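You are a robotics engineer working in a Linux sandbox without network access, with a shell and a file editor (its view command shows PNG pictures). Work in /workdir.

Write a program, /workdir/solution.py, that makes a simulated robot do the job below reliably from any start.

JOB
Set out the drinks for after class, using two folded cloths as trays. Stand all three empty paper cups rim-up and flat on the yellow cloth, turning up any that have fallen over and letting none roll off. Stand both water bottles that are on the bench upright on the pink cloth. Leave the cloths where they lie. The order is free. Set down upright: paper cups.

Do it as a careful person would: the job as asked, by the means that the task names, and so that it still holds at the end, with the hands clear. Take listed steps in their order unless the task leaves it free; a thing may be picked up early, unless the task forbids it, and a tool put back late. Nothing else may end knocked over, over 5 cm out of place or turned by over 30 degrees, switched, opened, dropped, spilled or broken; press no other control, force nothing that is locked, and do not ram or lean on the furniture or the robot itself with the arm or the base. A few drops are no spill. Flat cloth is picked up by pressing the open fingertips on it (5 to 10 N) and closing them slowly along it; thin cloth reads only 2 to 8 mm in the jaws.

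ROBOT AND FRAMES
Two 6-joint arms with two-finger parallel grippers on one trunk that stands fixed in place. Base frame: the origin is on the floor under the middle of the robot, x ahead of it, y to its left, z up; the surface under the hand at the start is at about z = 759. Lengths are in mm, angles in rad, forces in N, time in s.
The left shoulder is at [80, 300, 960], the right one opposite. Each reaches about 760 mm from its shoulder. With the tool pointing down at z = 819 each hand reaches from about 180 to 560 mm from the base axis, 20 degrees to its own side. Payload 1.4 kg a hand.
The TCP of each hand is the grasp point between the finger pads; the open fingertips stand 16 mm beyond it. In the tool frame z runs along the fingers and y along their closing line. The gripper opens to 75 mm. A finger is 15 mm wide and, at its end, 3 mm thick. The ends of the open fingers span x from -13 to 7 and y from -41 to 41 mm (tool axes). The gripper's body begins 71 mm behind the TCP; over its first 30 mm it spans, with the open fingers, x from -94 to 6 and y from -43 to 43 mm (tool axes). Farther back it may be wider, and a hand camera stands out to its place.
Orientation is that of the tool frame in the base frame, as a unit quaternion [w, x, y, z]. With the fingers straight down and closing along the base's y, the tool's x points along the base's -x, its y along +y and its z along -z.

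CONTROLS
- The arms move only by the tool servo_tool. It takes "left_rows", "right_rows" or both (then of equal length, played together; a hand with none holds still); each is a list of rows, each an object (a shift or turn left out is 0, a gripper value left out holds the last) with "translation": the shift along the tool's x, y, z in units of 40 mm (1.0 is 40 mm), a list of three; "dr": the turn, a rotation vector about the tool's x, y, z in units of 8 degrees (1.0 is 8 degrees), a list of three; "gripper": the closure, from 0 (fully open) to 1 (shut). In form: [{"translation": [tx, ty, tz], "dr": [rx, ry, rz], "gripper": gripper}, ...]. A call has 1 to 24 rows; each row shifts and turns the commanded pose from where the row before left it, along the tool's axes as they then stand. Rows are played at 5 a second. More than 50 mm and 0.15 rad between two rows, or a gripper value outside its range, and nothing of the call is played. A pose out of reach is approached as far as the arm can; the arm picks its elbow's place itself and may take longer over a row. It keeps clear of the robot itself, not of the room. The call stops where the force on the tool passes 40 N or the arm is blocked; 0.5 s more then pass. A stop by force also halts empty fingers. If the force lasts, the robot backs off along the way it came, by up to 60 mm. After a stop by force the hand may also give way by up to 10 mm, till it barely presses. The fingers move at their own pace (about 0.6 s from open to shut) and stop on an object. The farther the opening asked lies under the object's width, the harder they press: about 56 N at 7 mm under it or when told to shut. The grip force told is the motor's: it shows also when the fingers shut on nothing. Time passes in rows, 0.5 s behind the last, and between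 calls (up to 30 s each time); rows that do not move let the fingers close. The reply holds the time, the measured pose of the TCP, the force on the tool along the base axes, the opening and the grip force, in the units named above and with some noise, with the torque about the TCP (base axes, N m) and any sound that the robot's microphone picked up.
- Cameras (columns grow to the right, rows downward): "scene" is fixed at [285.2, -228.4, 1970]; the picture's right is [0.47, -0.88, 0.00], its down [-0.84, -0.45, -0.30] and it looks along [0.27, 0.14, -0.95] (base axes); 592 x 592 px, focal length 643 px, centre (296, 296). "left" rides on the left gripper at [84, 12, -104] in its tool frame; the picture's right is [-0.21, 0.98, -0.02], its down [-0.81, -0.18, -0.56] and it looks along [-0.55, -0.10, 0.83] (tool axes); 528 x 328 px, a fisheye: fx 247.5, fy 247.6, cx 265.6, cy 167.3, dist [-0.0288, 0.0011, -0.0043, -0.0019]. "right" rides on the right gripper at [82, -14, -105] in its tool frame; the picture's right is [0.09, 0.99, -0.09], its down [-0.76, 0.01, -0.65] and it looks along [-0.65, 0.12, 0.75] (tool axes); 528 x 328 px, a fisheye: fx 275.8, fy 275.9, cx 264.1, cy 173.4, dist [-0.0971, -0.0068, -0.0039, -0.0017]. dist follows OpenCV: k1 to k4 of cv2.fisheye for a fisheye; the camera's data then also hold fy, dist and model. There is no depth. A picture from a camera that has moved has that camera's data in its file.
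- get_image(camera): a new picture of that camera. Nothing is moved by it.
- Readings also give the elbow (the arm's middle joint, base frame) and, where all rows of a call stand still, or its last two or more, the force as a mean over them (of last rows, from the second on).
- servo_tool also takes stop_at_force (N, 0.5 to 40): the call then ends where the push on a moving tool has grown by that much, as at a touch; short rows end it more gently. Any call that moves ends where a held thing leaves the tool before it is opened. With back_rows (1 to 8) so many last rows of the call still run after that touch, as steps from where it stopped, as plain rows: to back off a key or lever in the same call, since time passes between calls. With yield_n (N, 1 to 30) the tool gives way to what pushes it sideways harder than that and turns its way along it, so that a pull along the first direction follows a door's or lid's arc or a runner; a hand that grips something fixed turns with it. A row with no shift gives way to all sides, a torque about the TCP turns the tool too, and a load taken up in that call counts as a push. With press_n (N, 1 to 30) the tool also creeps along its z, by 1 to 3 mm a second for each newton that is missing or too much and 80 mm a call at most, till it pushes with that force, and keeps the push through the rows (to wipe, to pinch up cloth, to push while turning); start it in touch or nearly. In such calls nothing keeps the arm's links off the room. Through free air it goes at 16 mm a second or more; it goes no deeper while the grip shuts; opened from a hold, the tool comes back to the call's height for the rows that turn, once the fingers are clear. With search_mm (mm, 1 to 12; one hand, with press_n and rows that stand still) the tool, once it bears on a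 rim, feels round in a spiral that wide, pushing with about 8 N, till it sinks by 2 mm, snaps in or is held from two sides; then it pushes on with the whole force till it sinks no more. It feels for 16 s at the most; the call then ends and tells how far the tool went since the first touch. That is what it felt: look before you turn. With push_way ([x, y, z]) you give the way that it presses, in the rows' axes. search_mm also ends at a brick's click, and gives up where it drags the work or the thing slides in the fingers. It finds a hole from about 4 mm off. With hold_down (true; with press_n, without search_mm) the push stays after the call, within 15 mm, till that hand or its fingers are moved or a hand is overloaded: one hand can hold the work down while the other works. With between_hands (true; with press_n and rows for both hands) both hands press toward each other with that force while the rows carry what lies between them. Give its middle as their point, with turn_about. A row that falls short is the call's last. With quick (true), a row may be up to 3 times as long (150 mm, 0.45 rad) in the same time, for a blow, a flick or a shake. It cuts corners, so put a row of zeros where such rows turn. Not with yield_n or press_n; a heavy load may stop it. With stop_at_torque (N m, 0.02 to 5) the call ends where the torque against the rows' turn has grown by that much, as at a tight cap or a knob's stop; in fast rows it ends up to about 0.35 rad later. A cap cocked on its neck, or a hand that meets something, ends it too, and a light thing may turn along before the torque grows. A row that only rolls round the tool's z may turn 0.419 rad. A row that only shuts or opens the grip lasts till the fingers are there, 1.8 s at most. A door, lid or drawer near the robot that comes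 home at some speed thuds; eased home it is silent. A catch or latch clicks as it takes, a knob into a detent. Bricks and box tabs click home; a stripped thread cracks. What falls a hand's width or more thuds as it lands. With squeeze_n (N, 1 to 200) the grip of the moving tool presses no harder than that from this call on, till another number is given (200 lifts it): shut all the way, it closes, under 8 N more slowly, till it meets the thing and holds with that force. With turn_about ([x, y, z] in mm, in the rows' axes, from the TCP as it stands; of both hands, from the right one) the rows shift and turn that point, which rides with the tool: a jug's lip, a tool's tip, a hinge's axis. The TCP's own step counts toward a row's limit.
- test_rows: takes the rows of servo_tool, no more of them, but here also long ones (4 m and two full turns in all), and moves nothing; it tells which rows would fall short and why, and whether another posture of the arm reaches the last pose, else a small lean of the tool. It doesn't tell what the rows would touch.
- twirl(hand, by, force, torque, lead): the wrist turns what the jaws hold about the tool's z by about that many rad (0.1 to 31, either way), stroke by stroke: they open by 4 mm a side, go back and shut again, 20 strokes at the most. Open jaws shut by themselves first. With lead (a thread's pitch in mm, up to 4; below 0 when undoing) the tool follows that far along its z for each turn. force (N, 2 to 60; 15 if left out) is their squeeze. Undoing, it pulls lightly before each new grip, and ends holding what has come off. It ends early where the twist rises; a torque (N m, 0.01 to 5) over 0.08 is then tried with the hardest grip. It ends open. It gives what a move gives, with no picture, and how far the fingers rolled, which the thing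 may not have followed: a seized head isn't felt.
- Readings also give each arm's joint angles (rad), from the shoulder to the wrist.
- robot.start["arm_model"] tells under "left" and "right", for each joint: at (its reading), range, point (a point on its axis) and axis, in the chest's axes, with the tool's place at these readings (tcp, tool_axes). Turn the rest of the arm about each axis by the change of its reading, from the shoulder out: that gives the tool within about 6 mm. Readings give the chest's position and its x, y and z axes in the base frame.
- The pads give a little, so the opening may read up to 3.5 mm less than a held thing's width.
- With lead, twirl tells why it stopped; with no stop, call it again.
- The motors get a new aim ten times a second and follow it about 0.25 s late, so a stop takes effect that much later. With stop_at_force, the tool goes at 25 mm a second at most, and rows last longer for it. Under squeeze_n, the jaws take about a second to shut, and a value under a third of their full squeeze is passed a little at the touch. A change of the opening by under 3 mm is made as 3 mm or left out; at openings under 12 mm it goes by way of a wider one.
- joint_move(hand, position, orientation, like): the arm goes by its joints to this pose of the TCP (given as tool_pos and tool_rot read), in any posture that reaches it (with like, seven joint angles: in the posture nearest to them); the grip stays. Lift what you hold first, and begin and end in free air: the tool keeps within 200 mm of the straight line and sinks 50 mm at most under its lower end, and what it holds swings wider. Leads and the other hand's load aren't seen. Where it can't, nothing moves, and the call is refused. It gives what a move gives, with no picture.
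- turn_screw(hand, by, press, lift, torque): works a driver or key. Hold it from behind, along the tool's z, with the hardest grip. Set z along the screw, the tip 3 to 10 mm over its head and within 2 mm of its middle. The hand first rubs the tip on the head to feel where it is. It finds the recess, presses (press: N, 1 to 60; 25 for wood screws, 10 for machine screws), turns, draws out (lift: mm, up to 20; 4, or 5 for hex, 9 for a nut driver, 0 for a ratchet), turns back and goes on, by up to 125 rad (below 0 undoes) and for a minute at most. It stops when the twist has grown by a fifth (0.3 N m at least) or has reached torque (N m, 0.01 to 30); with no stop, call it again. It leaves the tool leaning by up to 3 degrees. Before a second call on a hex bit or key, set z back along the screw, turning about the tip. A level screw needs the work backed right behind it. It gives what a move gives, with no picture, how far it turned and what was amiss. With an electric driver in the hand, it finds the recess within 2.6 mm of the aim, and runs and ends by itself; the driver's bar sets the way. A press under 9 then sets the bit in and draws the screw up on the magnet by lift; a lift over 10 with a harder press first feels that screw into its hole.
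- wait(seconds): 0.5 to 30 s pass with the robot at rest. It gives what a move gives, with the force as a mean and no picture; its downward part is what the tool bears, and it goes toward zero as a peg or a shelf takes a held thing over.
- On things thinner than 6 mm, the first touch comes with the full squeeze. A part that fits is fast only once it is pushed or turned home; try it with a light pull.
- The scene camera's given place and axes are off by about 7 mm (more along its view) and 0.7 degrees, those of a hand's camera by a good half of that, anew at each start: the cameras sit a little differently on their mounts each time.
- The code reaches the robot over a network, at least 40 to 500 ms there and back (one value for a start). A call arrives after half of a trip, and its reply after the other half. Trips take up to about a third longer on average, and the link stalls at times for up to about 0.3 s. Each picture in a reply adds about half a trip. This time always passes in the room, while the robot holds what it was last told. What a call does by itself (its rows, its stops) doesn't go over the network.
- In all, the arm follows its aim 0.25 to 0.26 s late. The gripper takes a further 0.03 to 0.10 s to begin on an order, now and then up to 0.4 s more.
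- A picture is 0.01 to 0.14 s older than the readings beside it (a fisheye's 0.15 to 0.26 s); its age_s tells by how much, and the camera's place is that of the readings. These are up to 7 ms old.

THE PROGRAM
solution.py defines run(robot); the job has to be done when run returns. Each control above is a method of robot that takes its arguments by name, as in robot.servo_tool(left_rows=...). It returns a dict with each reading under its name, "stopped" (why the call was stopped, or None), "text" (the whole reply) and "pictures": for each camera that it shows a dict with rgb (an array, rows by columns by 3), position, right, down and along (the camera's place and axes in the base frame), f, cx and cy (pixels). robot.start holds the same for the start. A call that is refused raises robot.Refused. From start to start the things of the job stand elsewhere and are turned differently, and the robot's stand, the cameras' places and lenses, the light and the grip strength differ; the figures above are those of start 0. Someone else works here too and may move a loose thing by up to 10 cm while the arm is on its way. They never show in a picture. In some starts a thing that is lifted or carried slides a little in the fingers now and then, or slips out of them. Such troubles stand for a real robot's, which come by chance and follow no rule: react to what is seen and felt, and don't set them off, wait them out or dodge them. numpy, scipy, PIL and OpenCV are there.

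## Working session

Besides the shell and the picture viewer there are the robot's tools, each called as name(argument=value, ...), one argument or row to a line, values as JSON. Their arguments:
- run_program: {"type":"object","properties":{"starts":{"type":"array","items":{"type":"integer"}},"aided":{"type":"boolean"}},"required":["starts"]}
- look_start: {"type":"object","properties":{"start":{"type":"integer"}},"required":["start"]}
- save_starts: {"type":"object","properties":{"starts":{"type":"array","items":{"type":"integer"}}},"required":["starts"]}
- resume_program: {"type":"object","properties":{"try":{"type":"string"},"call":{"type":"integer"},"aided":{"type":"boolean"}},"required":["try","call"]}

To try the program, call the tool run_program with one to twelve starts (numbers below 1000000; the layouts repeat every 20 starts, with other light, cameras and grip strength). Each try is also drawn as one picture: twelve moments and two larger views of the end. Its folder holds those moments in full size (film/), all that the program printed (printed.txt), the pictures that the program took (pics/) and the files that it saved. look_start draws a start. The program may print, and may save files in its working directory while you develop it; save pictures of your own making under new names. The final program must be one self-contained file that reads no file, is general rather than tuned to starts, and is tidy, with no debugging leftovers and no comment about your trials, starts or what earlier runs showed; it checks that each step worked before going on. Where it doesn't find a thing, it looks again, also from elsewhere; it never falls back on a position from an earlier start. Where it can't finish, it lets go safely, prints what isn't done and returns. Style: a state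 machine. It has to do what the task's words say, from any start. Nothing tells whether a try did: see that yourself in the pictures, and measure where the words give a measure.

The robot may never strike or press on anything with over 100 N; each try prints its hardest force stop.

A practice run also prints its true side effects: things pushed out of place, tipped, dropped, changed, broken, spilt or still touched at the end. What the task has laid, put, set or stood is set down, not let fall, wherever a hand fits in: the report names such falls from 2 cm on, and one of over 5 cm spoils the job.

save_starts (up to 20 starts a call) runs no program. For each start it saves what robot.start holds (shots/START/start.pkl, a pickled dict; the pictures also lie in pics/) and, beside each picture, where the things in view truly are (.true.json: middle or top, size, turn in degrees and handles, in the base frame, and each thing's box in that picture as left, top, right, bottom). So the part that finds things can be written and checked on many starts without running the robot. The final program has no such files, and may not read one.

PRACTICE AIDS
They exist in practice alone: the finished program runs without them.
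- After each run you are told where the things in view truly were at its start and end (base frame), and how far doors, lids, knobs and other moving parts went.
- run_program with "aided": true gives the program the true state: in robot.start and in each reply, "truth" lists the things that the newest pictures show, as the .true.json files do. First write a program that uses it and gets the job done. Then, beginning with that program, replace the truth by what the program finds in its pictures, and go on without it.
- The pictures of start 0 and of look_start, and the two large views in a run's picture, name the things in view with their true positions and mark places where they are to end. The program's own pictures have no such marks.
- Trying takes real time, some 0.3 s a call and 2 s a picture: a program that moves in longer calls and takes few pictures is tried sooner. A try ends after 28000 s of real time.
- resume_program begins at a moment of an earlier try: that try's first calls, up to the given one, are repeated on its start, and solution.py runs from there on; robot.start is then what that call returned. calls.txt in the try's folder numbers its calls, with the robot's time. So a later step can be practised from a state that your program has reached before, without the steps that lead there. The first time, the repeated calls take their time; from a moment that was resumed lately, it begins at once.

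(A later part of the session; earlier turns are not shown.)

```bash
cd /workdir && wc -l src/*.py && cat runs/013_start0/log.txt | cut -c1-220 | tail -60
```

```text
  301 src/10_kin.py
  160 src/20_arm.py
  133 src/30_view.py
  193 src/40_bench.py
  321 src/50_things.py
  135 src/60_room.py
  265 src/70_plan.py
   70 src/75_course.py
  357 src/80_job.py
 1935 total
[440]    locate right 94 0.18 [0.28 0.19 0.09] [ 0.02  0.02 -0.05]
[440]    again bottle [ 0.47 -0.72 -0.9 ] 0.44 tilt 1.81 low 8.97 share 0.97 like 0.83
[440]       look 30
[440]    again bottle [ 1.14 -0.94 -0.67] 2.95 tilt 1.78 low 6.93 share 0.96 like 0.79
[440]    again cup [-0.08 -0.89 -0.35] 0.55 tilt 2.55 low 12.87 share 0.81 like 0.67
[440]    again cup [ 0.07  0.16 -0.67] 0.13 tilt 1.64 low 15.02 share 0.93 like 0.9
[440]    again cup [-0.15 -0.02 -0.59] 0.34 tilt 1.52 low 14.98 share 0.92 like 0.65
[440] == plan
[440] == survey
[552]    locate left 117 0.13 [-0.03  0.3   0.19] [-0.02  0.06 -0.09]
[552]    locate left 115 0.12 [ 0.78 -0.37 -0.39] [-0.03  0.17 -0.03]
[552]    locate left 119 0.15 [-0.16 -0.26 -0.12] [ 0.05 -0.1   0.  ]
[552]    locate left 108 0.17 [-0.44  0.34  0.33] [ 0.02 -0.05  0.06]
[552]    locate left 108 0.21 [ 0.14  0.2  -0.33] [-0.02  0.   -0.  ]
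[552]    locate left 111 0.15 [-0.34 -0.11  0.08] [ 0.01 -0.03 -0.01]
[552]    locate left 110 0.23 [-0.07  0.21 -0.26] [-0.02  0.04  0.05]
[552]    locate left 115 0.19 [ 0.21 -0.23  0.17] [0.09 0.02 0.  ]
[552]    locate left 118 0.14 [-0.14 -0.37  0.59] [ 0.02 -0.09 -0.  ]
[552]    locate left 116 0.14 [-0.09 -0.13 -0.16] [-0.07 -0.01  0.02]
[552]    locate left 117 0.14 [-0.29  0.19  0.13] [-0.   -0.04  0.05]
[552]    locate right 119 0.14 [0.09 0.19 0.12] [ 0.05 -0.08  0.05]
[552]    locate right 111 0.14 [ 0.28 -0.    0.12] [0.02 0.09 0.01]
[552]    locate right 116 0.1 [ 0.49 -0.5  -0.14] [-0.01  0.02 -0.04]
[552]    locate right 108 0.15 [-0.21 -0.13  0.08] [ 0.03  0.05 -0.04]
[552]    locate right 109 0.15 [-0.3  -0.25  0.01] [-0.04 -0.11 -0.02]
[552]    locate right 117 0.16 [-0.08 -0.18 -0.28] [0.   0.02 0.05]
[552]    locate right 108 0.15 [-0.14  0.19  0.09] [ 0.01 -0.01  0.  ]
[552]    locate right 112 0.12 [ 0.08  0.01 -0.01] [-0.01 -0.05 -0.04]
[552]    locate right 112 0.16 [-0.41  0.09 -0.28] [ 0.02 -0.04  0.  ]
[552]    locate right 113 0.12 [ 0.27  0.46 -0.29] [0.07 0.01 0.04]
[552]    locate right 88 0.19 [-0.24 -0.04  0.49] [-0.08 -0.02  0.  ]
[665]    locate left 116 0.17 [0.3  0.02 0.19] [-0.05  0.05 -0.05]
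[665]    locate left 117 0.15 [ 0.85 -0.12 -0.26] [ 0.01  0.09 -0.01]
[665]    locate left 115 0.14 [-0.11 -0.33  0.16] [ 0.04 -0.05 -0.01]
[665]    locate left 103 0.14 [-0.49 -0.11  0.23] [ 0.03 -0.07  0.03]
[665]    locate left 109 0.2 [-0.02  0.49 -0.49] [-0.    0.01  0.02]
[665]    locate left 111 0.19 [-0.15  0.03 -0.23] [-0.01  0.06 -0.  ]
[665]    locate left 115 0.22 [-0.39 -0.17 -0.06] [-0.04 -0.01  0.03]
[665]    locate left 115 0.2 [0.15 0.08 0.24] [ 0.05 -0.03  0.03]
[665]    locate left 117 0.13 [-0.08 -0.49  0.36] [ 0.03 -0.07 -0.06]
[665]    locate left 118 0.16 [-0.22  0.2   0.17] [-0.04 -0.05  0.05]
[665]    locate left 117 0.13 [-0.07  0.02 -0.03] [-0.03  0.02  0.05]
[665]    locate right 112 0.13 [-0.01  0.01 -0.33] [ 0.07 -0.07  0.07]
[665]    locate right 116 0.17 [0.24 0.01 0.19] [-0.01  0.01  0.01]
[665]    locate right 118 0.1 [ 0.31 -0.49 -0.19] [ 0.02  0.03 -0.07]
[665]    locate right 108 0.13 [-0.02 -0.29 -0.11] [ 0.04  0.04 -0.02]
[665]    locate right 111 0.17 [-0.37 -0.21  0.08] [-0.07 -0.02 -0.03]
[665]    locate right 114 0.17 [ 0.3  -0.11  0.11] [ 0.01 -0.01  0.02]
[665]    locate right 109 0.21 [-0.47  0.31  0.02] [-0.01 -0.02  0.04]
[665]    locate right 107 0.15 [ 0.21  0.2  -0.17] [-0.04  0.01  0.  ]
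[665]    locate right 110 0.13 [-0.33 -0.28 -0.31] [ 0.02 -0.02 -0.03]
[665]    locate right 115 0.14 [ 0.39  0.5  -0.22] [0.04 0.05 0.07]
[665]    locate right 90 0.21 [0.13 0.12 0.29] [-0.08 -0.08  0.09]
[665]    guess bottle False 0.74 [0.73] 0.96 [507.58 301.5  876.93] 1.79 [215.28  15.76]
[665]    guess bottle False 0.69 [0.69] 0.95 [533.75 207.94 874.92] 1.8 [215.28  15.76]
[665]    guess cup False 0.62 [0.78 0.13] 0.9 [414.32  34.66 827.95] 1.8 [107.56  32.24  47.06   0.2    0.8 ]
[665]    guess cup False 0.44 [0.28 0.08] 0.5 [503.16 -35.63 821.65] 3.71 [107.56  32.24  47.06   0.2    0.8 ]
[665]    guess cup False 0.42 [0.08 0.49] 0.79 [515.24  74.1  823.81] 3.76 [107.56  32.24  47.06   0.2    0.8 ]
[665] == plan
[665] == report
```

```bash
cd /workdir && cat src/80_job.py
```

```text
# ----------------------------------------------------------------- the job

# Postures of the left arm: at rest, with the bench in sight, and on a round of looking.
REST = [0.6, -0.05, 1.48, 1.25, -0.64, 0.85]
ROUND = np.array([[-0.03, 0.16, 1.33, 1.45, 0.03, 0.0], [0.51, 0.25, 1.45, 1.45, -0.74, -0.9],
                  [0.44, 0.03, 1.75, 1.08, -0.72, -1.9], [0.29, 0.82, 0.64, 1.37, -0.8, -1.9],
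                  [-0.16, 0.62, 0.99, 0.92, -0.54, -1.9], [-0.28, 0.32, 1.43, 1.1, -0.71, -1.9],
                  [-0.59, 0.39, 1.03, 1.45, 0.07, 0.0], [-0.8, 0.58, 0.97, 1.45, 0.7, 1.0],
                  [-0.42, 0.55, 1.11, 0.85, 0.51, 1.9], [0.21, 0.58, 0.77, 1.45, -0.11, 1.5]])
BENCH_ABOUT = 759.0


class Eyes:
    """Takes pictures, and places them on the map of the bench."""

    def __init__(self, robot, arms):
        self.robot, self.arms = robot, arms
        self.first = [View(hand, robot.start["pictures"][hand], self.stances()) for hand in HANDS]
        self.models = {view.camera: ArmModel(view.camera, view.mount) for view in self.first}
        self.bench = Bench(self.models, BENCH_ABOUT)
        self.greys, self.scene = {}, None

    def stances(self):
        return {hand: arm.stance() for hand, arm in self.arms.items()}

    def shoot(self, *cameras):
        reply = self.robot.wait(seconds=0.5)
        for arm in self.arms.values():
            arm.read(reply)
        return [View(camera, self.robot.get_image(camera=camera)["pictures"][camera], self.stances())
                for camera in cameras]

    def calibrate(self, views):
        """Make the map. True if most of the pictures fit together."""
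        share = self.bench.calibrate([view for view in views if view.camera in HANDS])
        log('calibrated', share, self.bench.z)  #DEV
        for view in views:
            if view.camera not in HANDS:
                self.locate(view)
        for camera in {view.camera for view in views}:
            greys = [view.bench_colour(self.bench.z) for view in views if view.camera == camera]
            self.greys[camera] = np.median([grey for grey in greys if grey is not None]
                                           or [[60, 62, 68]], axis=0)
        return share > 0.7

    def locate(self, view):
        if view.camera in HANDS:
            if not self.bench.locate(view):
                log('   NOT LOCATED', view.camera)  #DEV
                pass
        elif self.scene:
            view.p, view.R = self.scene
        elif self.bench.locate(view):
            self.scene = view.p, view.R
        view.hide_robot(self.models)

    def sorted_out(self, views):
        """The views whose place is known, with their colours named."""
        views = [view for view in views if view.camera in HANDS or self.scene]
        for view in views:
            view.classify(self.greys[view.camera], self.bench.z)
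        return views

    def look(self, *cameras):
        views = self.shoot(*cameras)
        for view in views:
            self.locate(view)
        return self.sorted_out(views)


class Job:
    """The state machine. Each state is a method that returns the next one."""

    MOST_TRANSFERS, MOST_SURVEYS, MOST_STOPS = 30, 14, 14

    def __init__(self, robot):
        self.robot = robot
        self.arms = {hand: Arm(robot, hand) for hand in HANDS}
        self.eyes = Eyes(robot, self.arms)
        self.room, self.things, self.sizes = None, [], {}
        self.fresh = False           # nothing was touched since the last survey
        self.transfer = None
        self.arm = self.arms["left"]
        self.held = None             # the thing in the hand, in the tool's axes
        self.transfers = self.surveys = self.stops = 0

    def run(self):
        state = self.rise
        while state:
            log('==', state.__name__)  #DEV
            watch(self, state)  #DEV
            try:
                state = state()
            except (Stopped, self.robot.Refused) as reason:
                print("A move was stopped:", reason)
                self.stops += 1
                state = self.recover if self.stops <= self.MOST_STOPS else self.report

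    # States

    def rise(self):
        """Take both hands up and out of the way."""
        for hand, arm in self.arms.items():
            p, R = fk(hand, arm.q)
            arm.follow([ik(hand, p + [-15, 0, 100], R), mirrored(hand, REST)])
            arm.anchor()
        return self.survey

    def survey(self):
        """Look at the bench from all round and find everything on it."""
        self.surveys += 1
        if self.surveys > self.MOST_SURVEYS:
            return self.report
        views = self.eyes.first if self.surveys == 1 else []
        for aside in (0.0, 0.16):
            new = self.go_round(ROUND + [aside, -0.3 * aside, 0, 0, 0, 0])
            views = views + new
            if self.room:
                for view in new:
                    self.eyes.locate(view)
            elif not self.eyes.calibrate(views):
                continue
            if self.take_stock(self.eyes.sorted_out(views)):
                break
        self.fresh = True
        return self.plan if self.room else self.report

    def plan(self):
        """Choose the next thing to move, where to and how."""
        self.transfer = None
        if self.transfers < self.MOST_TRANSFERS:
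            self.transfer = Planner(self.room, self.things).next_transfer()
        if not self.transfer:
            return self.report if self.fresh else self.survey
        self.transfers += 1
        self.arm, self.fresh = self.arms[self.transfer.pick.hand], False
        log('TRANSFER', self.transfer.thing.NAME, self.arm.hand, self.transfer.pick.grip.name, self.transfer.thing.middle, self.transfer.thing.axis, '->', self.transfer.goal.middle, self.transfer.goal.axis, 'z in thing', self.transfer.pick.grip.R[:, 2])  #DEV
        return self.reach

    def reach(self):
        """Bring the open hand in front of the thing and see that it is still there."""
        thing, _, (_, grip, frame), _ = self.transfer
        p, R = tool_pose(thing, frame, grip)
        self.travel(ik(self.arm.hand, p + frame @ grip.out, R), grip.opening)
        seen = self.find_again(thing, self.eyes.look(*self.cameras()))
        if not seen or norm(seen.middle - thing.middle) > 12 or seen.axis @ thing.axis < 0.98:
            return self.retire
        self.things[self.things.index(thing)] = seen
        pick = self.transfer.pick._replace(frame=swing(thing.axis, seen.axis) @ frame)
        self.transfer = self.transfer._replace(thing=seen, pick=pick)
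        return self.grasp

    def grasp(self):
        """Move in and close the fingers."""
        thing, _, (_, grip, frame), _ = self.transfer
        p, R = tool_pose(thing, frame, grip)
        self.glide(p + 0.6 * frame @ grip.out, R, R / [4, grip.leeway, 5])
        self.glide(p, R, R / [3.5, grip.leeway, 3.5])
        snap(self, 'in')  #DEV
        self.arm.jaws(0, grip.squeeze)
        log('closed', self.arm.width, self.tool()[0] - p)  #DEV
        snap(self, 'closed')  #DEV
        if not self.holding():
            return self.let_go
        self.things.remove(thing)
        self.held = self.in_hand(thing)
        return self.lift

    def lift(self):
        """Raise the thing a little, taking up its weight, and see that it came along."""
        p, R = self.tool()
        for share in (0.5, 0.7, 0.85) if self.held.HEAVY else ():
            self.arm.load += 1.0 - share
            self.glide(p + share * LIFT * UP, R, learning=False)
            self.arm.weigh()
            log('   load', self.arm.load)  #DEV
        self.glide(p + LIFT * UP, R, np.eye(3) / 8)
        return self.carry if self.check_hold(self.arm.hand) else self.let_go

    def carry(self):
        """Take the thing to just above its place."""
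        self.choose_place()
        _, goal, _, (_, grip, frame) = self.transfer
        p, R = tool_pose(goal, frame, grip)
        self.travel(ik(self.arm.hand, p + LIFT * UP, R))
        before = self.held
        if not self.check_hold(*self.cameras()):
            return self.let_go
        if norm(self.held.foot - before.foot) > 15:
            return self.carry
        return self.set_down

    def set_down(self):
        """Lower the thing until it stands."""
        _, goal, _, (_, grip, frame) = self.transfer
        R = frame @ grip.R
        R = swing(R @ self.held.axis, goal.axis) @ R
        p = goal.foot - R @ self.held.foot
        self.glide(p + 11 * UP, R, np.eye(3) / [2, 2, 4])
        self.glide(p, R, np.eye(3) / [3, 3, 4], learning=False)
        log('down', self.held.carried(*self.tool()).foot - goal.foot)  #DEV
        if self.held.HEAVY:
            self.arm.unload()
            log('unloaded', self.held.carried(*self.tool()).foot - goal.foot)  #DEV
        snap(self, 'down')  #DEV
        return self.let_go

    def let_go(self):
        """Open the fingers and draw them off the thing."""
        grip = self.transfer.pick.grip
        p, R = self.tool()
        thing = self.held.carried(p, R) if self.held else None
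        self.held, self.arm.load = None, 0.0
        self.arm.jaws(grip.release)
        snap(self, 'open')  #DEV
        self.glide(p + R @ grip.R.T @ grip.out, R)
        if not thing:
            return self.retire
        seen = self.find_again(thing, self.eyes.look(self.arm.hand))
        self.things.append(seen or thing)
        return self.withdraw

    def withdraw(self):
        """Go back to rest, and see whether everything is still where it should be."""
        self.go_to_rest()
        views = self.eyes.look("scene", *HANDS)
        return self.plan if self.unchanged(views) else self.survey

    def retire(self):
        """Go back to rest after a surprise."""
        self.go_to_rest()
        return self.survey

    def recover(self):
        """After a stopped move: go on with what is still held, else start afresh."""
        if self.held:
            return self.carry if self.check_hold(*self.cameras()) else self.let_go
        return self.retire if self.room else self.survey

    def report(self):
        """Say what isn't done."""
        for kind, name in ((Cup, "yellow"), (Bottle, "pink")):
            done = sum(type(thing) is kind and stands_on(thing, self.room.cloths[kind.CLOTH])
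                       for thing in self.things)
            print("Done:" if done == kind.COUNT else "NOT done:",
                  f"{done} of {kind.COUNT} {kind.NAME}s stand on the {name} cloth.")

    # Seeing

    def go_round(self, postures):
        views = self.eyes.shoot("scene")
        for hand, arm in self.arms.items():
            self.arm = arm
            for q in mirrored(hand, [*postures, REST]):
                arm.follow([(arm.q + q) / 2 - [0, 0.08, 0, 0, 0, 0], q], opening=JAW_MAX)
                views += self.eyes.shoot(hand)
        return views

    def take_stock(self, views):
        """Find the cloths, the things and the clutter. True if nothing is missing."""
        bench = self.eyes.bench
        cloths = {colour: Cloth.find(colour, views, bench.z) for colour in (YELLOW, PINK)}
        if not all(cloths.values()):
            return False
        self.room, self.things = Room(self.eyes.models, bench.z, cloths), []
        for kind in (Bottle, Cup):
            found = find_bodies(kind(UP, UP, self.sizes.get(kind, kind.SIZE)), views,
                                self.room.ground, self.things, kind not in self.sizes)
            if found:
                self.sizes[kind] = np.median([thing.size for thing in found], axis=0)
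            self.things += found
        self.room.clutter = Clutter(views, bench, cloths.values(), self.things)
        return len(self.things) == Cup.COUNT + Bottle.COUNT

    def cameras(self):
        return self.arm.hand, OTHER[self.arm.hand], "scene"

    def find_again(self, thing, views):
        """The thing as the views show it near where it was, or None."""
        others = [other for other in self.things if other is not thing]
        seen, share = thing.fitted(views, others, slack=(10.0, 0.15))
        likeness = seen.likeness(views)[0][0]
        log('   again', thing.NAME, seen.middle - thing.middle, angle_between(seen.axis, thing.axis) / DEG, 'tilt', seen.tilt / DEG, 'low', seen.lowest() - self.room.z, 'share', share, 'like', likeness)  #DEV
        keep(self, thing, seen, views)  #DEV
        return seen if share > 0.3 and share + max(likeness, 0) > 0.75 else None

    def holding(self):
        return self.arm.width > 0.35 * self.transfer.pick.grip.width

    def check_hold(self, *cameras):
        """See how the thing sits in the hand. False if it is gone."""
        seen = self.find_again(self.held.carried(*self.tool()), self.eyes.look(*cameras))
        self.held = None if not self.holding() else self.in_hand(seen) if seen else self.held
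        return self.holding()

    def unchanged(self, views):
        for thing in self.things:
            if thing.likeness(views)[1][0] > 0.25:
                seen = self.find_again(thing, views)
                if not seen or norm(seen.middle - thing.middle) > 8:
                    return False
        return True

    # Moving

    def tool(self):
        arm = self.arm
        return self.eyes.models[arm.hand].pose(arm.q, arm.load, arm.play)

    def in_hand(self, thing):
        p, R = self.tool()
        return thing.carried(-R.T @ p, R.T)

    def travel(self, goal, opening=None):
        """Go to true joint angles by a free way."""
        arm, model = self.arm, self.eyes.models[self.arm.hand]
        course = Course(self.room, arm.hand, self.things, opening or arm.width, self.held)
        way = course.way(arm.q + model.joint_errors(arm.q, arm.load), goal)
        if way is None:
            raise Stopped("no free way")
        arm.follow(model.readings(way, arm.load), np.clip(8 + 0.7 * course.gaps(way), 8, 36), opening)

    def glide(self, p, R, gauge=np.zeros((3, 3)), learning=True):
        """Go slowly and straight to a true pose of the tool, until the miss @ gauge is under 1."""
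        arm, model = self.arm, self.eyes.models[self.arm.hand]
        start, turned = self.tool()
        shares = np.linspace(0, 1, 5)[1:, None]
        true = ik(arm.hand, start + shares * (p - start),
                  rot_exp(shares * rot_log(R @ turned.T)) @ turned)
        arm.follow(model.readings(true, arm.load), 9.0, learning=learning)
        e0 = [self.tool()[0] - p]  #DEV
        for _ in range(4):
            if norm((self.tool()[0] - p) @ gauge) < 1:
                break
            arm.nudge(model.readings(true[-1], arm.load, arm.play))
            e0.append(self.tool()[0] - p)  #DEV
        log('   glide', *np.round(e0, 1), 'rot', (rot_log(self.tool()[1] @ R.T) / DEG).round(1), 'q', arm.q)  #DEV

    def go_to_rest(self):
        q = mirrored(self.arm.hand, REST)
        self.travel(q + self.eyes.models[self.arm.hand].joint_errors(q))
        self.arm.anchor()

    def choose_place(self):
        """Fit the hold at the goal to how the thing sits in the hand."""
        grip, frame = self.transfer.pick.grip, frame_along(self.held.axis)
        grip = grip._replace(p=-frame.T @ self.held.foot, R=frame.T, out=frame.T @ grip.R.T @ grip.out,
                             opening=grip.release)
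        site = Site(self.transfer.goal, [grip], self.room, vacant=False)
        key = HANDS.index(self.arm.hand)
        log('   place cost', site.best_by_grip(self.things)[key])  #DEV
        if np.isfinite(site.best_by_grip(self.things)[key]):
            self.transfer = self.transfer._replace(place=site.hold(key, self.things))


def run(robot):
    Job(robot).run()
```

```bash
cd /workdir && cat src/50_things.py src/60_room.py
```

```text
# ------------------------------------------------------------------ things

def evidence(rest, **by_colour):
    """A table of how much each colour speaks for a surface."""
    names = dict(dark=DARK, white=WHITE, kraft=KRAFT, blue=BLUE, motley=MOTLEY)
    table = np.full(8, float(rest))
    table[HIDDEN] = 0.0
    for name, value in by_colour.items():
        table[names[name]] = value
    return table


class Body:
    """A solid of revolution, from the middle of its foot along its axis."""

    def __init__(self, foot, axis, size):
        self.foot, self.axis, self.size = np.array(foot, float), unit(axis), np.array(size, float)
        self.heights, self.radii = self.profile(self.size)
        self.height = self.heights[-1]
        self.middle = self.foot + self.axis * self.height / 2
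        self.tilt = angle_between(self.axis, UP)

    def moved(self, foot, axis):
        return type(self)(foot, axis, self.size)

    def carried(self, p, R):
        return self.moved(p + R @ self.foot, R @ self.axis)

    def plausible(self):
        return np.all(np.abs(self.size - self.SIZE) < 2.2 * np.array(self.SIZE_SPREAD))

    def radius(self, height):
        return np.interp(height, self.heights, self.radii)

    def lowest(self):
        return self.foot[2] + np.min(self.heights * self.axis[2] - self.radii * norm(self.axis[:2]))

    def resting(self, xy, axis, z):
        """The same thing with its middle over xy, touching height z."""
        body = self.moved(np.r_[xy, 0] - axis * self.height / 2, axis)
        return body.moved(body.foot + UP * (z - body.lowest()), axis)

    def lying_axes(self, count):
        return ring(count) * np.cos(self.taper) + UP * np.sin(self.taper)

    def cylindrical(self, points):
        offset = points - self.foot
        height = offset @ self.axis
        return height, np.sqrt(np.maximum(np.sum(offset * offset, -1) - height * height, 0))

    def distance(self, points):
        height, out = self.cylindrical(points)
        side, end = out - self.radius(height), np.maximum(-height, height - self.height)
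        return np.where((side > 0) & (end > 0), np.hypot(side, end), np.maximum(side, end))

    def shell(self, levels=5, count=12):
        """Points on rings round the outside."""
        heights = np.linspace(0, self.height, levels)[:, None, None]
        around = ring(count) @ frame_along(self.axis).T
        return (self.foot + heights * self.axis + self.radius(heights) * around).reshape(-1, 3)

    def likeness(self, views, shifts=np.zeros((1, 3))):
        """For each shift: how well the colours fit (up to 1), and how much of it is in sight."""
        around = ring(12) @ frame_along(self.axis).T
        points, normals, tables = [], [], []
        for height, radius, facing, table in self.skin():
            points.append(self.foot + height * self.axis + radius * around)
            normals.append(facing * self.axis + (facing == 0) * around)
            tables += [table] * len(around)
        points, normals, tables = np.vstack(points), np.vstack(normals), np.array(tables)
        points, gained, seen = points + shifts[:, None], 0.0, 0.0
        for view in views:
            sight = view.p - points
            far = norm(sight)
            weight = (np.clip(3 * np.sum(sight * normals, -1) / far - 0.6, 0, 1)
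                      * np.minimum(view.f[0] / far / 0.7, 1))
            colours = view.at(view.colours, view.project(points))
            gained += np.sum(weight * tables[np.arange(len(tables)), colours], -1)
            seen += np.sum(weight * tables.max(1) * (colours != HIDDEN), -1)
        full = 0.3 * tables.max(1).sum()
        return gained / (seen + 1e-6), seen / full

    def outline(self, view):
        """Edges to be seen: mark, direction from the axis, tangent, outward way and kind."""
        marks, sight = self.marks(self.size), view.p - self.foot
        level = sight @ self.axis
        toward = unit(sight - level * self.axis)
        across, far = np.cross(self.axis, toward), max(sight @ toward, 1e-6)
        around = ring(28) @ np.array([toward, across, self.axis])
        edges = []
        for mark, (role, kind) in enumerate(self.ROLES):
            height, radius = marks[mark]
            grazing = (radius + np.tan(self.taper) * (level - height)) / far
            if role == "flank":
                for side in (-1, 1) if abs(grazing) < 0.97 else ():
                    out = grazing * toward + side * np.sqrt(1 - grazing ** 2) * across
                    edges.append((mark, out, self.axis + np.tan(self.taper) * out, out, kind))
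                continue
            way = 1 if role in ("top", "band top") else -1
            if role.startswith("band"):
                shown = around @ toward > grazing + 0.35
            else:
                shown = (around @ toward > grazing) != (way * (level - height) > 0)
            for out, tangent in zip(around[shown], np.cross(self.axis, around[shown])):
                outward = way * self.axis + (0 if role.startswith("band") else out)
                edges.append((mark, out, tangent, outward, kind))
        return [np.array(column) for column in zip(*edges)]

    def edge_points(self, marks, outs):
        heights, radii = self.marks(self.size)[marks].T
        outs = unit(outs - np.outer(outs @ self.axis, self.axis))
        return self.foot + heights[:, None] * self.axis + radii[:, None] * outs

    def find_edges(self, view, reach, others):
        """The planes through the camera on which edges are seen, near where they should be."""
        marks, outs, tangents, outward, kinds = self.outline(view)
        points = self.edge_points(marks, outs)
        uv, scale = view.project(points), view.f[0] / norm(points - view.p)
        along = unit(view.project(points + tangents) - uv)
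        normal = along[:, ::-1] * [1, -1]
        normal *= np.sign(np.sum((view.project(points + outward) - uv) * normal, 1))[:, None]
        steps = np.linspace(-1, 1, 25)
        span = np.maximum(reach * scale, 2.5)
        line = uv[:, None] + (span[:, None] * steps)[..., None] * normal[:, None]
        half = (np.maximum(span / 12, 1.2)[:, None] * normal)[:, None]
        change = 0.0
        for aside, side in itertools.product((-2, 0, 2), (-1, 1)):
            spots = line + side * half + (aside * scale[:, None] * along)[:, None]
            change += side / 3 * cv2.remap(view.tone, spots.astype(np.float32), None,
                                           cv2.INTER_LINEAR)
        strength = np.where(kinds[:, None] == 0, norm(change), kinds[:, None] * change[..., 1])
        clear = view.at(view.clear, line) > 0
        rows = np.arange(len(uv))
        best = np.argmax((clear * strength * np.exp(-0.7 * steps ** 2))[:, 1:-1], 1) + 1
        before, peak, after = (strength[rows, best + k] for k in (-1, 0, 1))
        offset = steps[best] + np.clip(vertex(before, peak, after), -1, 1) / 12
        found = uv + (span * offset)[:, None] * normal
        planes = unit(np.cross(view.rays(found), view.rays(found + along)))
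        shown = clear[:, 9:16].all(1) & clear[rows, best - 1] & clear[rows, best + 1]
        ray = points[:, None] + unit(view.p - points)[:, None] * np.arange(10, 290, 18)[:, None]
        for other in others:
            shown &= other.distance(ray).min(1) > 2
        sureness = np.clip(peak / 0.2 - 0.3, 0, 1) * (peak >= 0.9 * np.maximum(before, after))
        columns = marks, outs, planes, planes @ view.p, sureness, np.hypot(0.7, 0.6 / scale)
        return [column[shown] for column in columns]

    def fitted(self, views, others=(), ground=None, resize=False, slack=(20.0, 0.3),
               reaches=(11, 6, 3.5)):
        """The thing moved onto the edges in the views, and the share of its edges that fit."""
        sideways = frame_along(self.axis)[:, :2]
        spread = np.r_[[slack[0]] * 3, [slack[1]] * 2, self.SIZE_SPREAD if resize else []]

        def varied(x):
            x = x * spread
            axis = unit(self.axis + sideways @ x[3:5])
            return type(self)(self.middle + x[:3] - axis * self.height / 2, axis,
                              self.size + x[5:] if resize else self.size)

        def misses(x):
            body = varied(x)
            return np.r_[(np.sum(body.edge_points(marks, outs) * planes, 1) - levels) / blur,
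                         0.0 if ground is None else 4 * (body.lowest() - ground)]

        x = np.zeros(len(spread))
        for reach in reaches:
            found = [varied(x).find_edges(view, reach, others) for view in views]
            marks, outs, planes, levels, sureness, blur = map(np.concatenate, zip(*found))
            if len(marks) < 8:
                return self, 0.0
            start, first = x, misses(x)
            J = np.column_stack([misses(x + step) - first for step in 1e-3 * np.eye(len(x))]) * 1e3
            for scale in np.geomspace(reach, reach / 2.5, 6):
                miss = first + J @ (x - start)
                weight = np.r_[sureness / (1 + (miss[:-1] / scale) ** 2) ** 2, 1] / 8
                x = x - np.linalg.solve(J.T * weight @ J + np.eye(len(x)), J.T @ (weight * miss) + x)
        return varied(x), float(np.mean(sureness * (np.abs(miss[:-1]) < 1.6)))


class Cup(Body):
    """Size: height, radius at the foot and at the mouth, and the sleeve's ends as shares."""

    NAME, CLOTH, COUNT, HEAVY, KEY = "cup", YELLOW, 3, False, 0.5
    SIZE, SIZE_SPREAD, LIP = (112, 30, 44, 0.2, 0.79), (10, 4, 4, 0.03, 0.03), 1.5
    ROLES = ([("foot", 0), ("top", 0), ("band foot", -1), ("band top", -1)]
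             + [("flank", 0)] * 8)

    @property
    def taper(self):
        return np.arctan((self.size[2] - self.size[1]) / self.size[0])

    def profile(self, size):
        return np.array([0, size[0]]), np.array([size[1], size[2] + self.LIP])

    def wall(self, height):
        return self.size[1] + height * np.tan(self.taper)

    def marks(self, size):
        heights = size[0] * np.r_[0, 1, size[3:5], np.linspace(0.08, 0.9, 8)]
        return np.column_stack([heights, self.wall(heights) + self.LIP * (heights == size[0])])

    def skin(self):
        white, kraft = evidence(-0.6, white=1, dark=-0.4), evidence(-0.8, kraft=1.5, motley=0.3)
        shaded = evidence(-0.6, white=0.5, dark=0, kraft=0, motley=0)
        inside = evidence(-0.6, white=0.5, dark=-0.4)
        bands = (0.1, shaded), (0.3, kraft), (0.69, kraft), (0.9, white)
        return ([(share * self.height, self.wall(share * self.height), 0, table)
                 for share, table in bands]
                + [(self.height, 0.8 * self.size[2], 1, inside), (0, 0.7 * self.size[1], -1, inside)])

    def resting_axes(self):
        return [UP, -UP, *self.lying_axes(24)]

    def key_share(self, views, points):
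        sleeve, cup = colour_shares(views, points, [KRAFT, MOTLEY], [KRAFT, MOTLEY, WHITE])
        return 4 * sleeve * cup


class Bottle(Body):
    """Size: height, and the radius of the cap."""

    NAME, CLOTH, COUNT, HEAVY, KEY = "bottle", PINK, 2, True, 0.96
    SIZE, SIZE_SPREAD = (216, 15.7), (8, 1)
    ROLES = [("top", 0)] + [("flank", 0)] * 7
    taper = 0.0

    def profile(self, size):
        return (size[0] * np.array([0, 0.625, 0.86, 1]),
                size[1] * np.array([2.05, 2.05, 1, 1]))

    def marks(self, size):
        heights = size[0] * np.array([1, 0.985, 0.96, 0.935, 0.47, 0.42, 0.37, 0.32])
        return np.column_stack([heights, self.radius(heights)])

    def skin(self):
        cap, label = evidence(-0.8, blue=1, white=-0.2), evidence(-0.3, white=0.6, blue=0.6)
        height, radius = self.size
        return [(height, 0.5 * radius, 1, cap), (0.96 * height, 0.8 * radius, 0, cap),
                (0.41 * height, 1.9 * radius, 0, label),
                (0.97 * height, 2.4 * radius, 1, evidence(0, blue=-1))]

    def resting_axes(self):
        return [UP, *self.lying_axes(48)]

    def key_share(self, views, points):
        return colour_shares(views, points, [BLUE])[0]


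def colour_shares(views, points, *groups):
    """For each group of colours, how often the points show one of them."""
    tables = np.array([np.isin(np.arange(8), group) for group in (*groups, range(1, 8))])
    counts = 0.0
    for view in views:
        weight = np.minimum(view.f[0] / norm(points - view.p), 1.0) ** 2
        counts += weight * tables[:, view.at(view.colours, view.project(points))]
    return counts[:-1] / (counts[-1] + 0.3)


def level_grid(low, high, step, z):
    x, y = np.meshgrid(np.arange(low[0], high[0], step), np.arange(low[1], high[1], step))
    return np.dstack([x, y, np.full(x.shape, float(z))])


WORK_AREA = np.array([220.0, -680.0]), np.array([960.0, 680.0])


def guess_poses(model, views, ground, others, propped):
    """Rough poses at which the colours fit, the best first: (score, thing, shift)."""
    grid = level_grid(*WORK_AREA, 8.0, 0).reshape(-1, 3)
    grid[:, 2] = ground(grid)

    def best_spots(levels, most):
        points = np.vstack([grid + level * UP for level in levels])
        for other in others:
            points = points[other.distance(points) > 12]
        share = model.key_share(views, points)
        return points[np.argsort(-share)[:min(most, np.sum(share > 0.3))]]

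    guesses, spots = [], {}
    for axis in sphere(70) if propped else model.resting_axes():
        body = model.resting(np.zeros(2), axis, 0)
        key = body.foot + body.KEY * body.height * axis
        levels = tuple(range(30, 240, 14)) if propped else (round(key[2]),)
        if levels not in spots:
            spots[levels] = best_spots(levels, 500)
        shifts = spots[levels] - key
        shifts = shifts[shifts[:, 2] > ground(shifts + key) - 10]
        likeness, seen = body.likeness(views, shifts)
        guesses += [(score, body, shift)
                    for score, shift in zip(likeness * seen / (seen + 1), shifts) if score > 0.15]
    return sorted(guesses, key=lambda guess: -guess[0])


def find_bodies(model, views, ground, others=(), resize=False):
    """The things like `model` that the views show, the surest first.

    `ground` gives the height of what a thing would rest on at a place."""
    found = []
    for propped in (False, True):
        if len(found) == model.COUNT:
            break
        guesses = guess_poses(model, views, ground, [*found, *others], propped)
        for _ in range(model.COUNT + 4):
            if not guesses or len(found) == model.COUNT:
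                break
            spot = guesses[0][1].middle + guesses[0][2]
            rivals = []
            for _, body, shift in guesses:
                if (len(rivals) < 4 and norm(body.middle + shift - spot) < 25
                        and all(body.axis @ rival.axis < 0.8 for rival in rivals)):
                    rivals.append(body.moved(body.foot + shift, body.axis))
            fits = [body.fitted(views, [*found, *others], None if propped else body.lowest(), resize,
                                reaches=(14, 9, 6, 3.5)) for body in rivals]
            merits = [body.plausible() * share * body.likeness(views)[0][0] for body, share in fits]
            body = fits[np.argmax(merits)][0]
            log('   guess', body.NAME, propped, guesses[0][0], np.array(merits), fits[np.argmax(merits)][1], body.middle, body.tilt / DEG, body.size)  #DEV
            if max(merits) > 0.2:
                found.append(body)
            guesses = [(score, rough, shift) for score, rough, shift in guesses
                       if norm(rough.middle + shift - spot) > 25
                       and all(other.distance(rough.middle + shift) > 20 for other in found)]
    return found
# ------------------------------------------------------------ surroundings

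class Cloth:
    """A folded cloth: the height of its top, and how far inside its outline a place lies."""

    CELL, HALF = 1.5, 150.0

    def __init__(self, colour, views, around, bench_z):
        self.colour, self.corner = colour, around - self.HALF
        self.z = self.top(views, around, bench_z)
        points = level_grid(self.corner, around + self.HALF, self.CELL, self.z)
        cloth, bench = colour_shares(views, points, [colour], [DARK])
        _, blob, stats, _ = cv2.connectedComponentsWithStats(
            ((cloth > 2.5 * bench) & (cloth > 0.15)).astype(np.uint8))
        stats[0] = 0
        inside = ndimage.binary_fill_holes(blob == np.argmax(stats[:, 4]))
        self.inset_map = self.CELL * (ndimage.distance_transform_edt(inside)
                                      - ndimage.distance_transform_edt(~inside))
        self.middle = points[inside].mean(0)
        self.area = inside.sum() * self.CELL ** 2

    @classmethod
    def find(cls, colour, views, bench_z):
        points = level_grid(*WORK_AREA, 8.0, bench_z + 10)
        share = ndimage.uniform_filter(colour_shares(views, points, [colour])[0], 19)
        if share.max() < 0.3:
            return None
        return cls(colour, views, points.reshape(-1, 3)[np.argmax(share), :2], bench_z)

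    def top(self, views, around, bench_z):
        """The height at which the views agree best on the cloth's pattern."""
        levels, agreement = bench_z + np.arange(2, 34, 1.5), []
        for z in levels:
            points, patterns = level_grid(around - 45, around + 45, self.CELL, z), []
            for view in views:
                uv = view.project(points).astype(np.float32)
                shown = cv2.erode((view.at(view.colours, uv) == self.colour).astype(np.uint8),
                                  np.ones((9, 9), np.uint8))
                grey = cv2.remap(view.grey, uv, None, cv2.INTER_LINEAR).astype(np.float32) + 1
                patterns.append(shown * (cv2.GaussianBlur(grey, (0, 0), 1)
                                         / cv2.GaussianBlur(grey, (0, 0), 3) - 1))
            agreement.append(np.sum(np.sum(patterns, 0) ** 2) - np.sum(np.square(patterns)))
        best = np.argmax(agreement[1:-1]) + 1
        return levels[best] + 1.5 * np.clip(vertex(*agreement[best - 1:best + 2]), -1, 1)

    def inset(self, points):
        cells = (np.atleast_2d(points)[:, :2] - self.corner) / self.CELL
        return ndimage.map_coordinates(self.inset_map, cells.T[::-1], order=1, mode="nearest")


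class Clutter:
    """All else on the bench: the space that no picture shows to be empty."""

    LOW, HIGH, CELL, TALLEST = np.array([100.0, -820.0]), np.array([1060.0, 820.0]), 10.0, 200.0
    SURVEYED, OVERHANG = 690.0, 40.0

    def __init__(self, views, bench, cloths, things):
        self.bench = bench
        floor = level_grid(self.LOW, self.HIGH, self.CELL, bench.z)
        points = np.array([floor + h * UP for h in np.arange(0, self.TALLEST, self.CELL)])
        fine = level_grid(self.LOW, self.HIGH, self.CELL / 4, bench.z + 6)
        solid, empty, littered, bare = 0, 0, 0, 0
        for view in views:
            known = np.zeros(view.grey.shape, np.uint8)
            for thing in things:
                view.hull(known, thing.shell(6, 16))
            unknown = (cv2.dilate(known, np.ones((7, 7), np.uint8)) == 0) & (view.clear > 0)
            other = ~np.isin(view.colours, [HIDDEN, DARK, YELLOW, PINK])
            uv = view.project(points)
            solid += view.at(other & unknown, uv).astype(np.int8)
            empty += view.at(~other & unknown, uv).astype(np.int8)
            _, blob, stats, _ = cv2.connectedComponentsWithStats(other.astype(np.uint8))
            litter = other & (stats[:, 2:4].max(1) > 9)[blob]
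            litter = cv2.dilate(litter.astype(np.uint8), np.ones((7, 7), np.uint8)) > 0
            uv, sharp = view.project(fine), norm(fine - view.p) < 2.6 * view.f[0]
            littered += sharp * view.at(litter & unknown, uv).astype(int)
            bare += sharp * view.at(~litter & unknown & (view.colours == DARK), uv).astype(int)
        taken = (solid >= 3) & (empty <= 0.15 * solid)
        footprint = ndimage.binary_opening(taken[1] & taken[2] | taken[3] & taken[4])
        taken[4:] &= ndimage.distance_transform_edt(~footprint) * self.CELL <= self.OVERHANG
        parts, _ = ndimage.label(taken, np.ones((3, 3, 3)))
        taken &= np.isin(parts, parts[:3][taken[:3]])
        taken[:2] = False
        taken |= np.abs(points[..., 1]) > self.SURVEYED
        self.taken = taken  #DEV
        self.gaps = self.CELL * (ndimage.distance_transform_edt(
            np.pad(~taken, [(0, 8), (0, 0), (0, 0)], constant_values=True)) - 0.5)
        free = (littered < 0.6 * bare) & bench.proven(fine)
        for cloth in cloths:
            free &= (cloth.inset(fine.reshape(-1, 3)) < -5).reshape(free.shape)
        self.bare = self.CELL / 4 * ndimage.distance_transform_edt(free)

    def distance(self, points):
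        cells = (points - np.r_[self.LOW, self.bench.z]) / self.CELL
        return ndimage.map_coordinates(self.gaps, np.moveaxis(cells, -1, 0)[::-1], order=1,
                                       mode="nearest")

    def bare_around(self, points):
        """How far the bench is bare round these places."""
        cells = (points[:, :2] - self.LOW) / (self.CELL / 4)
        return ndimage.map_coordinates(self.bare, cells.T[::-1], order=1)


class Room:
    """What stays put, and how near an arm comes to it and to the loose things."""

    def __init__(self, models, z, cloths):
        self.models, self.z, self.cloths, self.clutter = models, z, cloths, None

    def ground(self, points):
        """The height of what lies under these places."""
        heights = np.full(len(points), self.z)
        for cloth in self.cloths.values():
            heights[cloth.inset(points) > 0] = cloth.z
        return heights

    def balls(self, hand, q, width):
        """Balls round the arm at true joint angles, least margins included; the arm's come last."""
        places, axes = links(hand, q)
        fingers = [[x, side * (width + thick) / 2, z, thick / 2 + 3]
                   for z, edge, thick in FINGER[:-1] for side in (-1, 1)
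                   for x in np.linspace(FINGER_EDGE - thick / 3, edge + thick / 3, 2 + int(-edge / 19))]
        tool = np.vstack([fingers, hand_balls(self.models[hand].mount[0]) + [0, 0, 0, 5]])
        centres, radii = arm_balls(places)
        return (np.concatenate([places[-1][..., None, :] + tool[:, :3] @ transposed(axes[-1]),
                                centres], -2), np.r_[tool[:, 3], radii + 8])

    def distance(self, hand, points):
        """From the clutter, the cloths, the trunk and the other arm at its rest."""
        x, y, z = np.moveaxis(points, -1, 0)
        gaps = [self.clutter.distance(points), np.maximum(x - 190, SIDE[hand] * y - 100),
                np.maximum(x - 400, SIDE[hand] * y + 220)]
        for cloth in self.cloths.values():
            gaps.append(np.maximum(z - cloth.z, -cloth.inset(points.reshape(-1, 3)).reshape(z.shape)))
        return np.min(gaps, 0)
```

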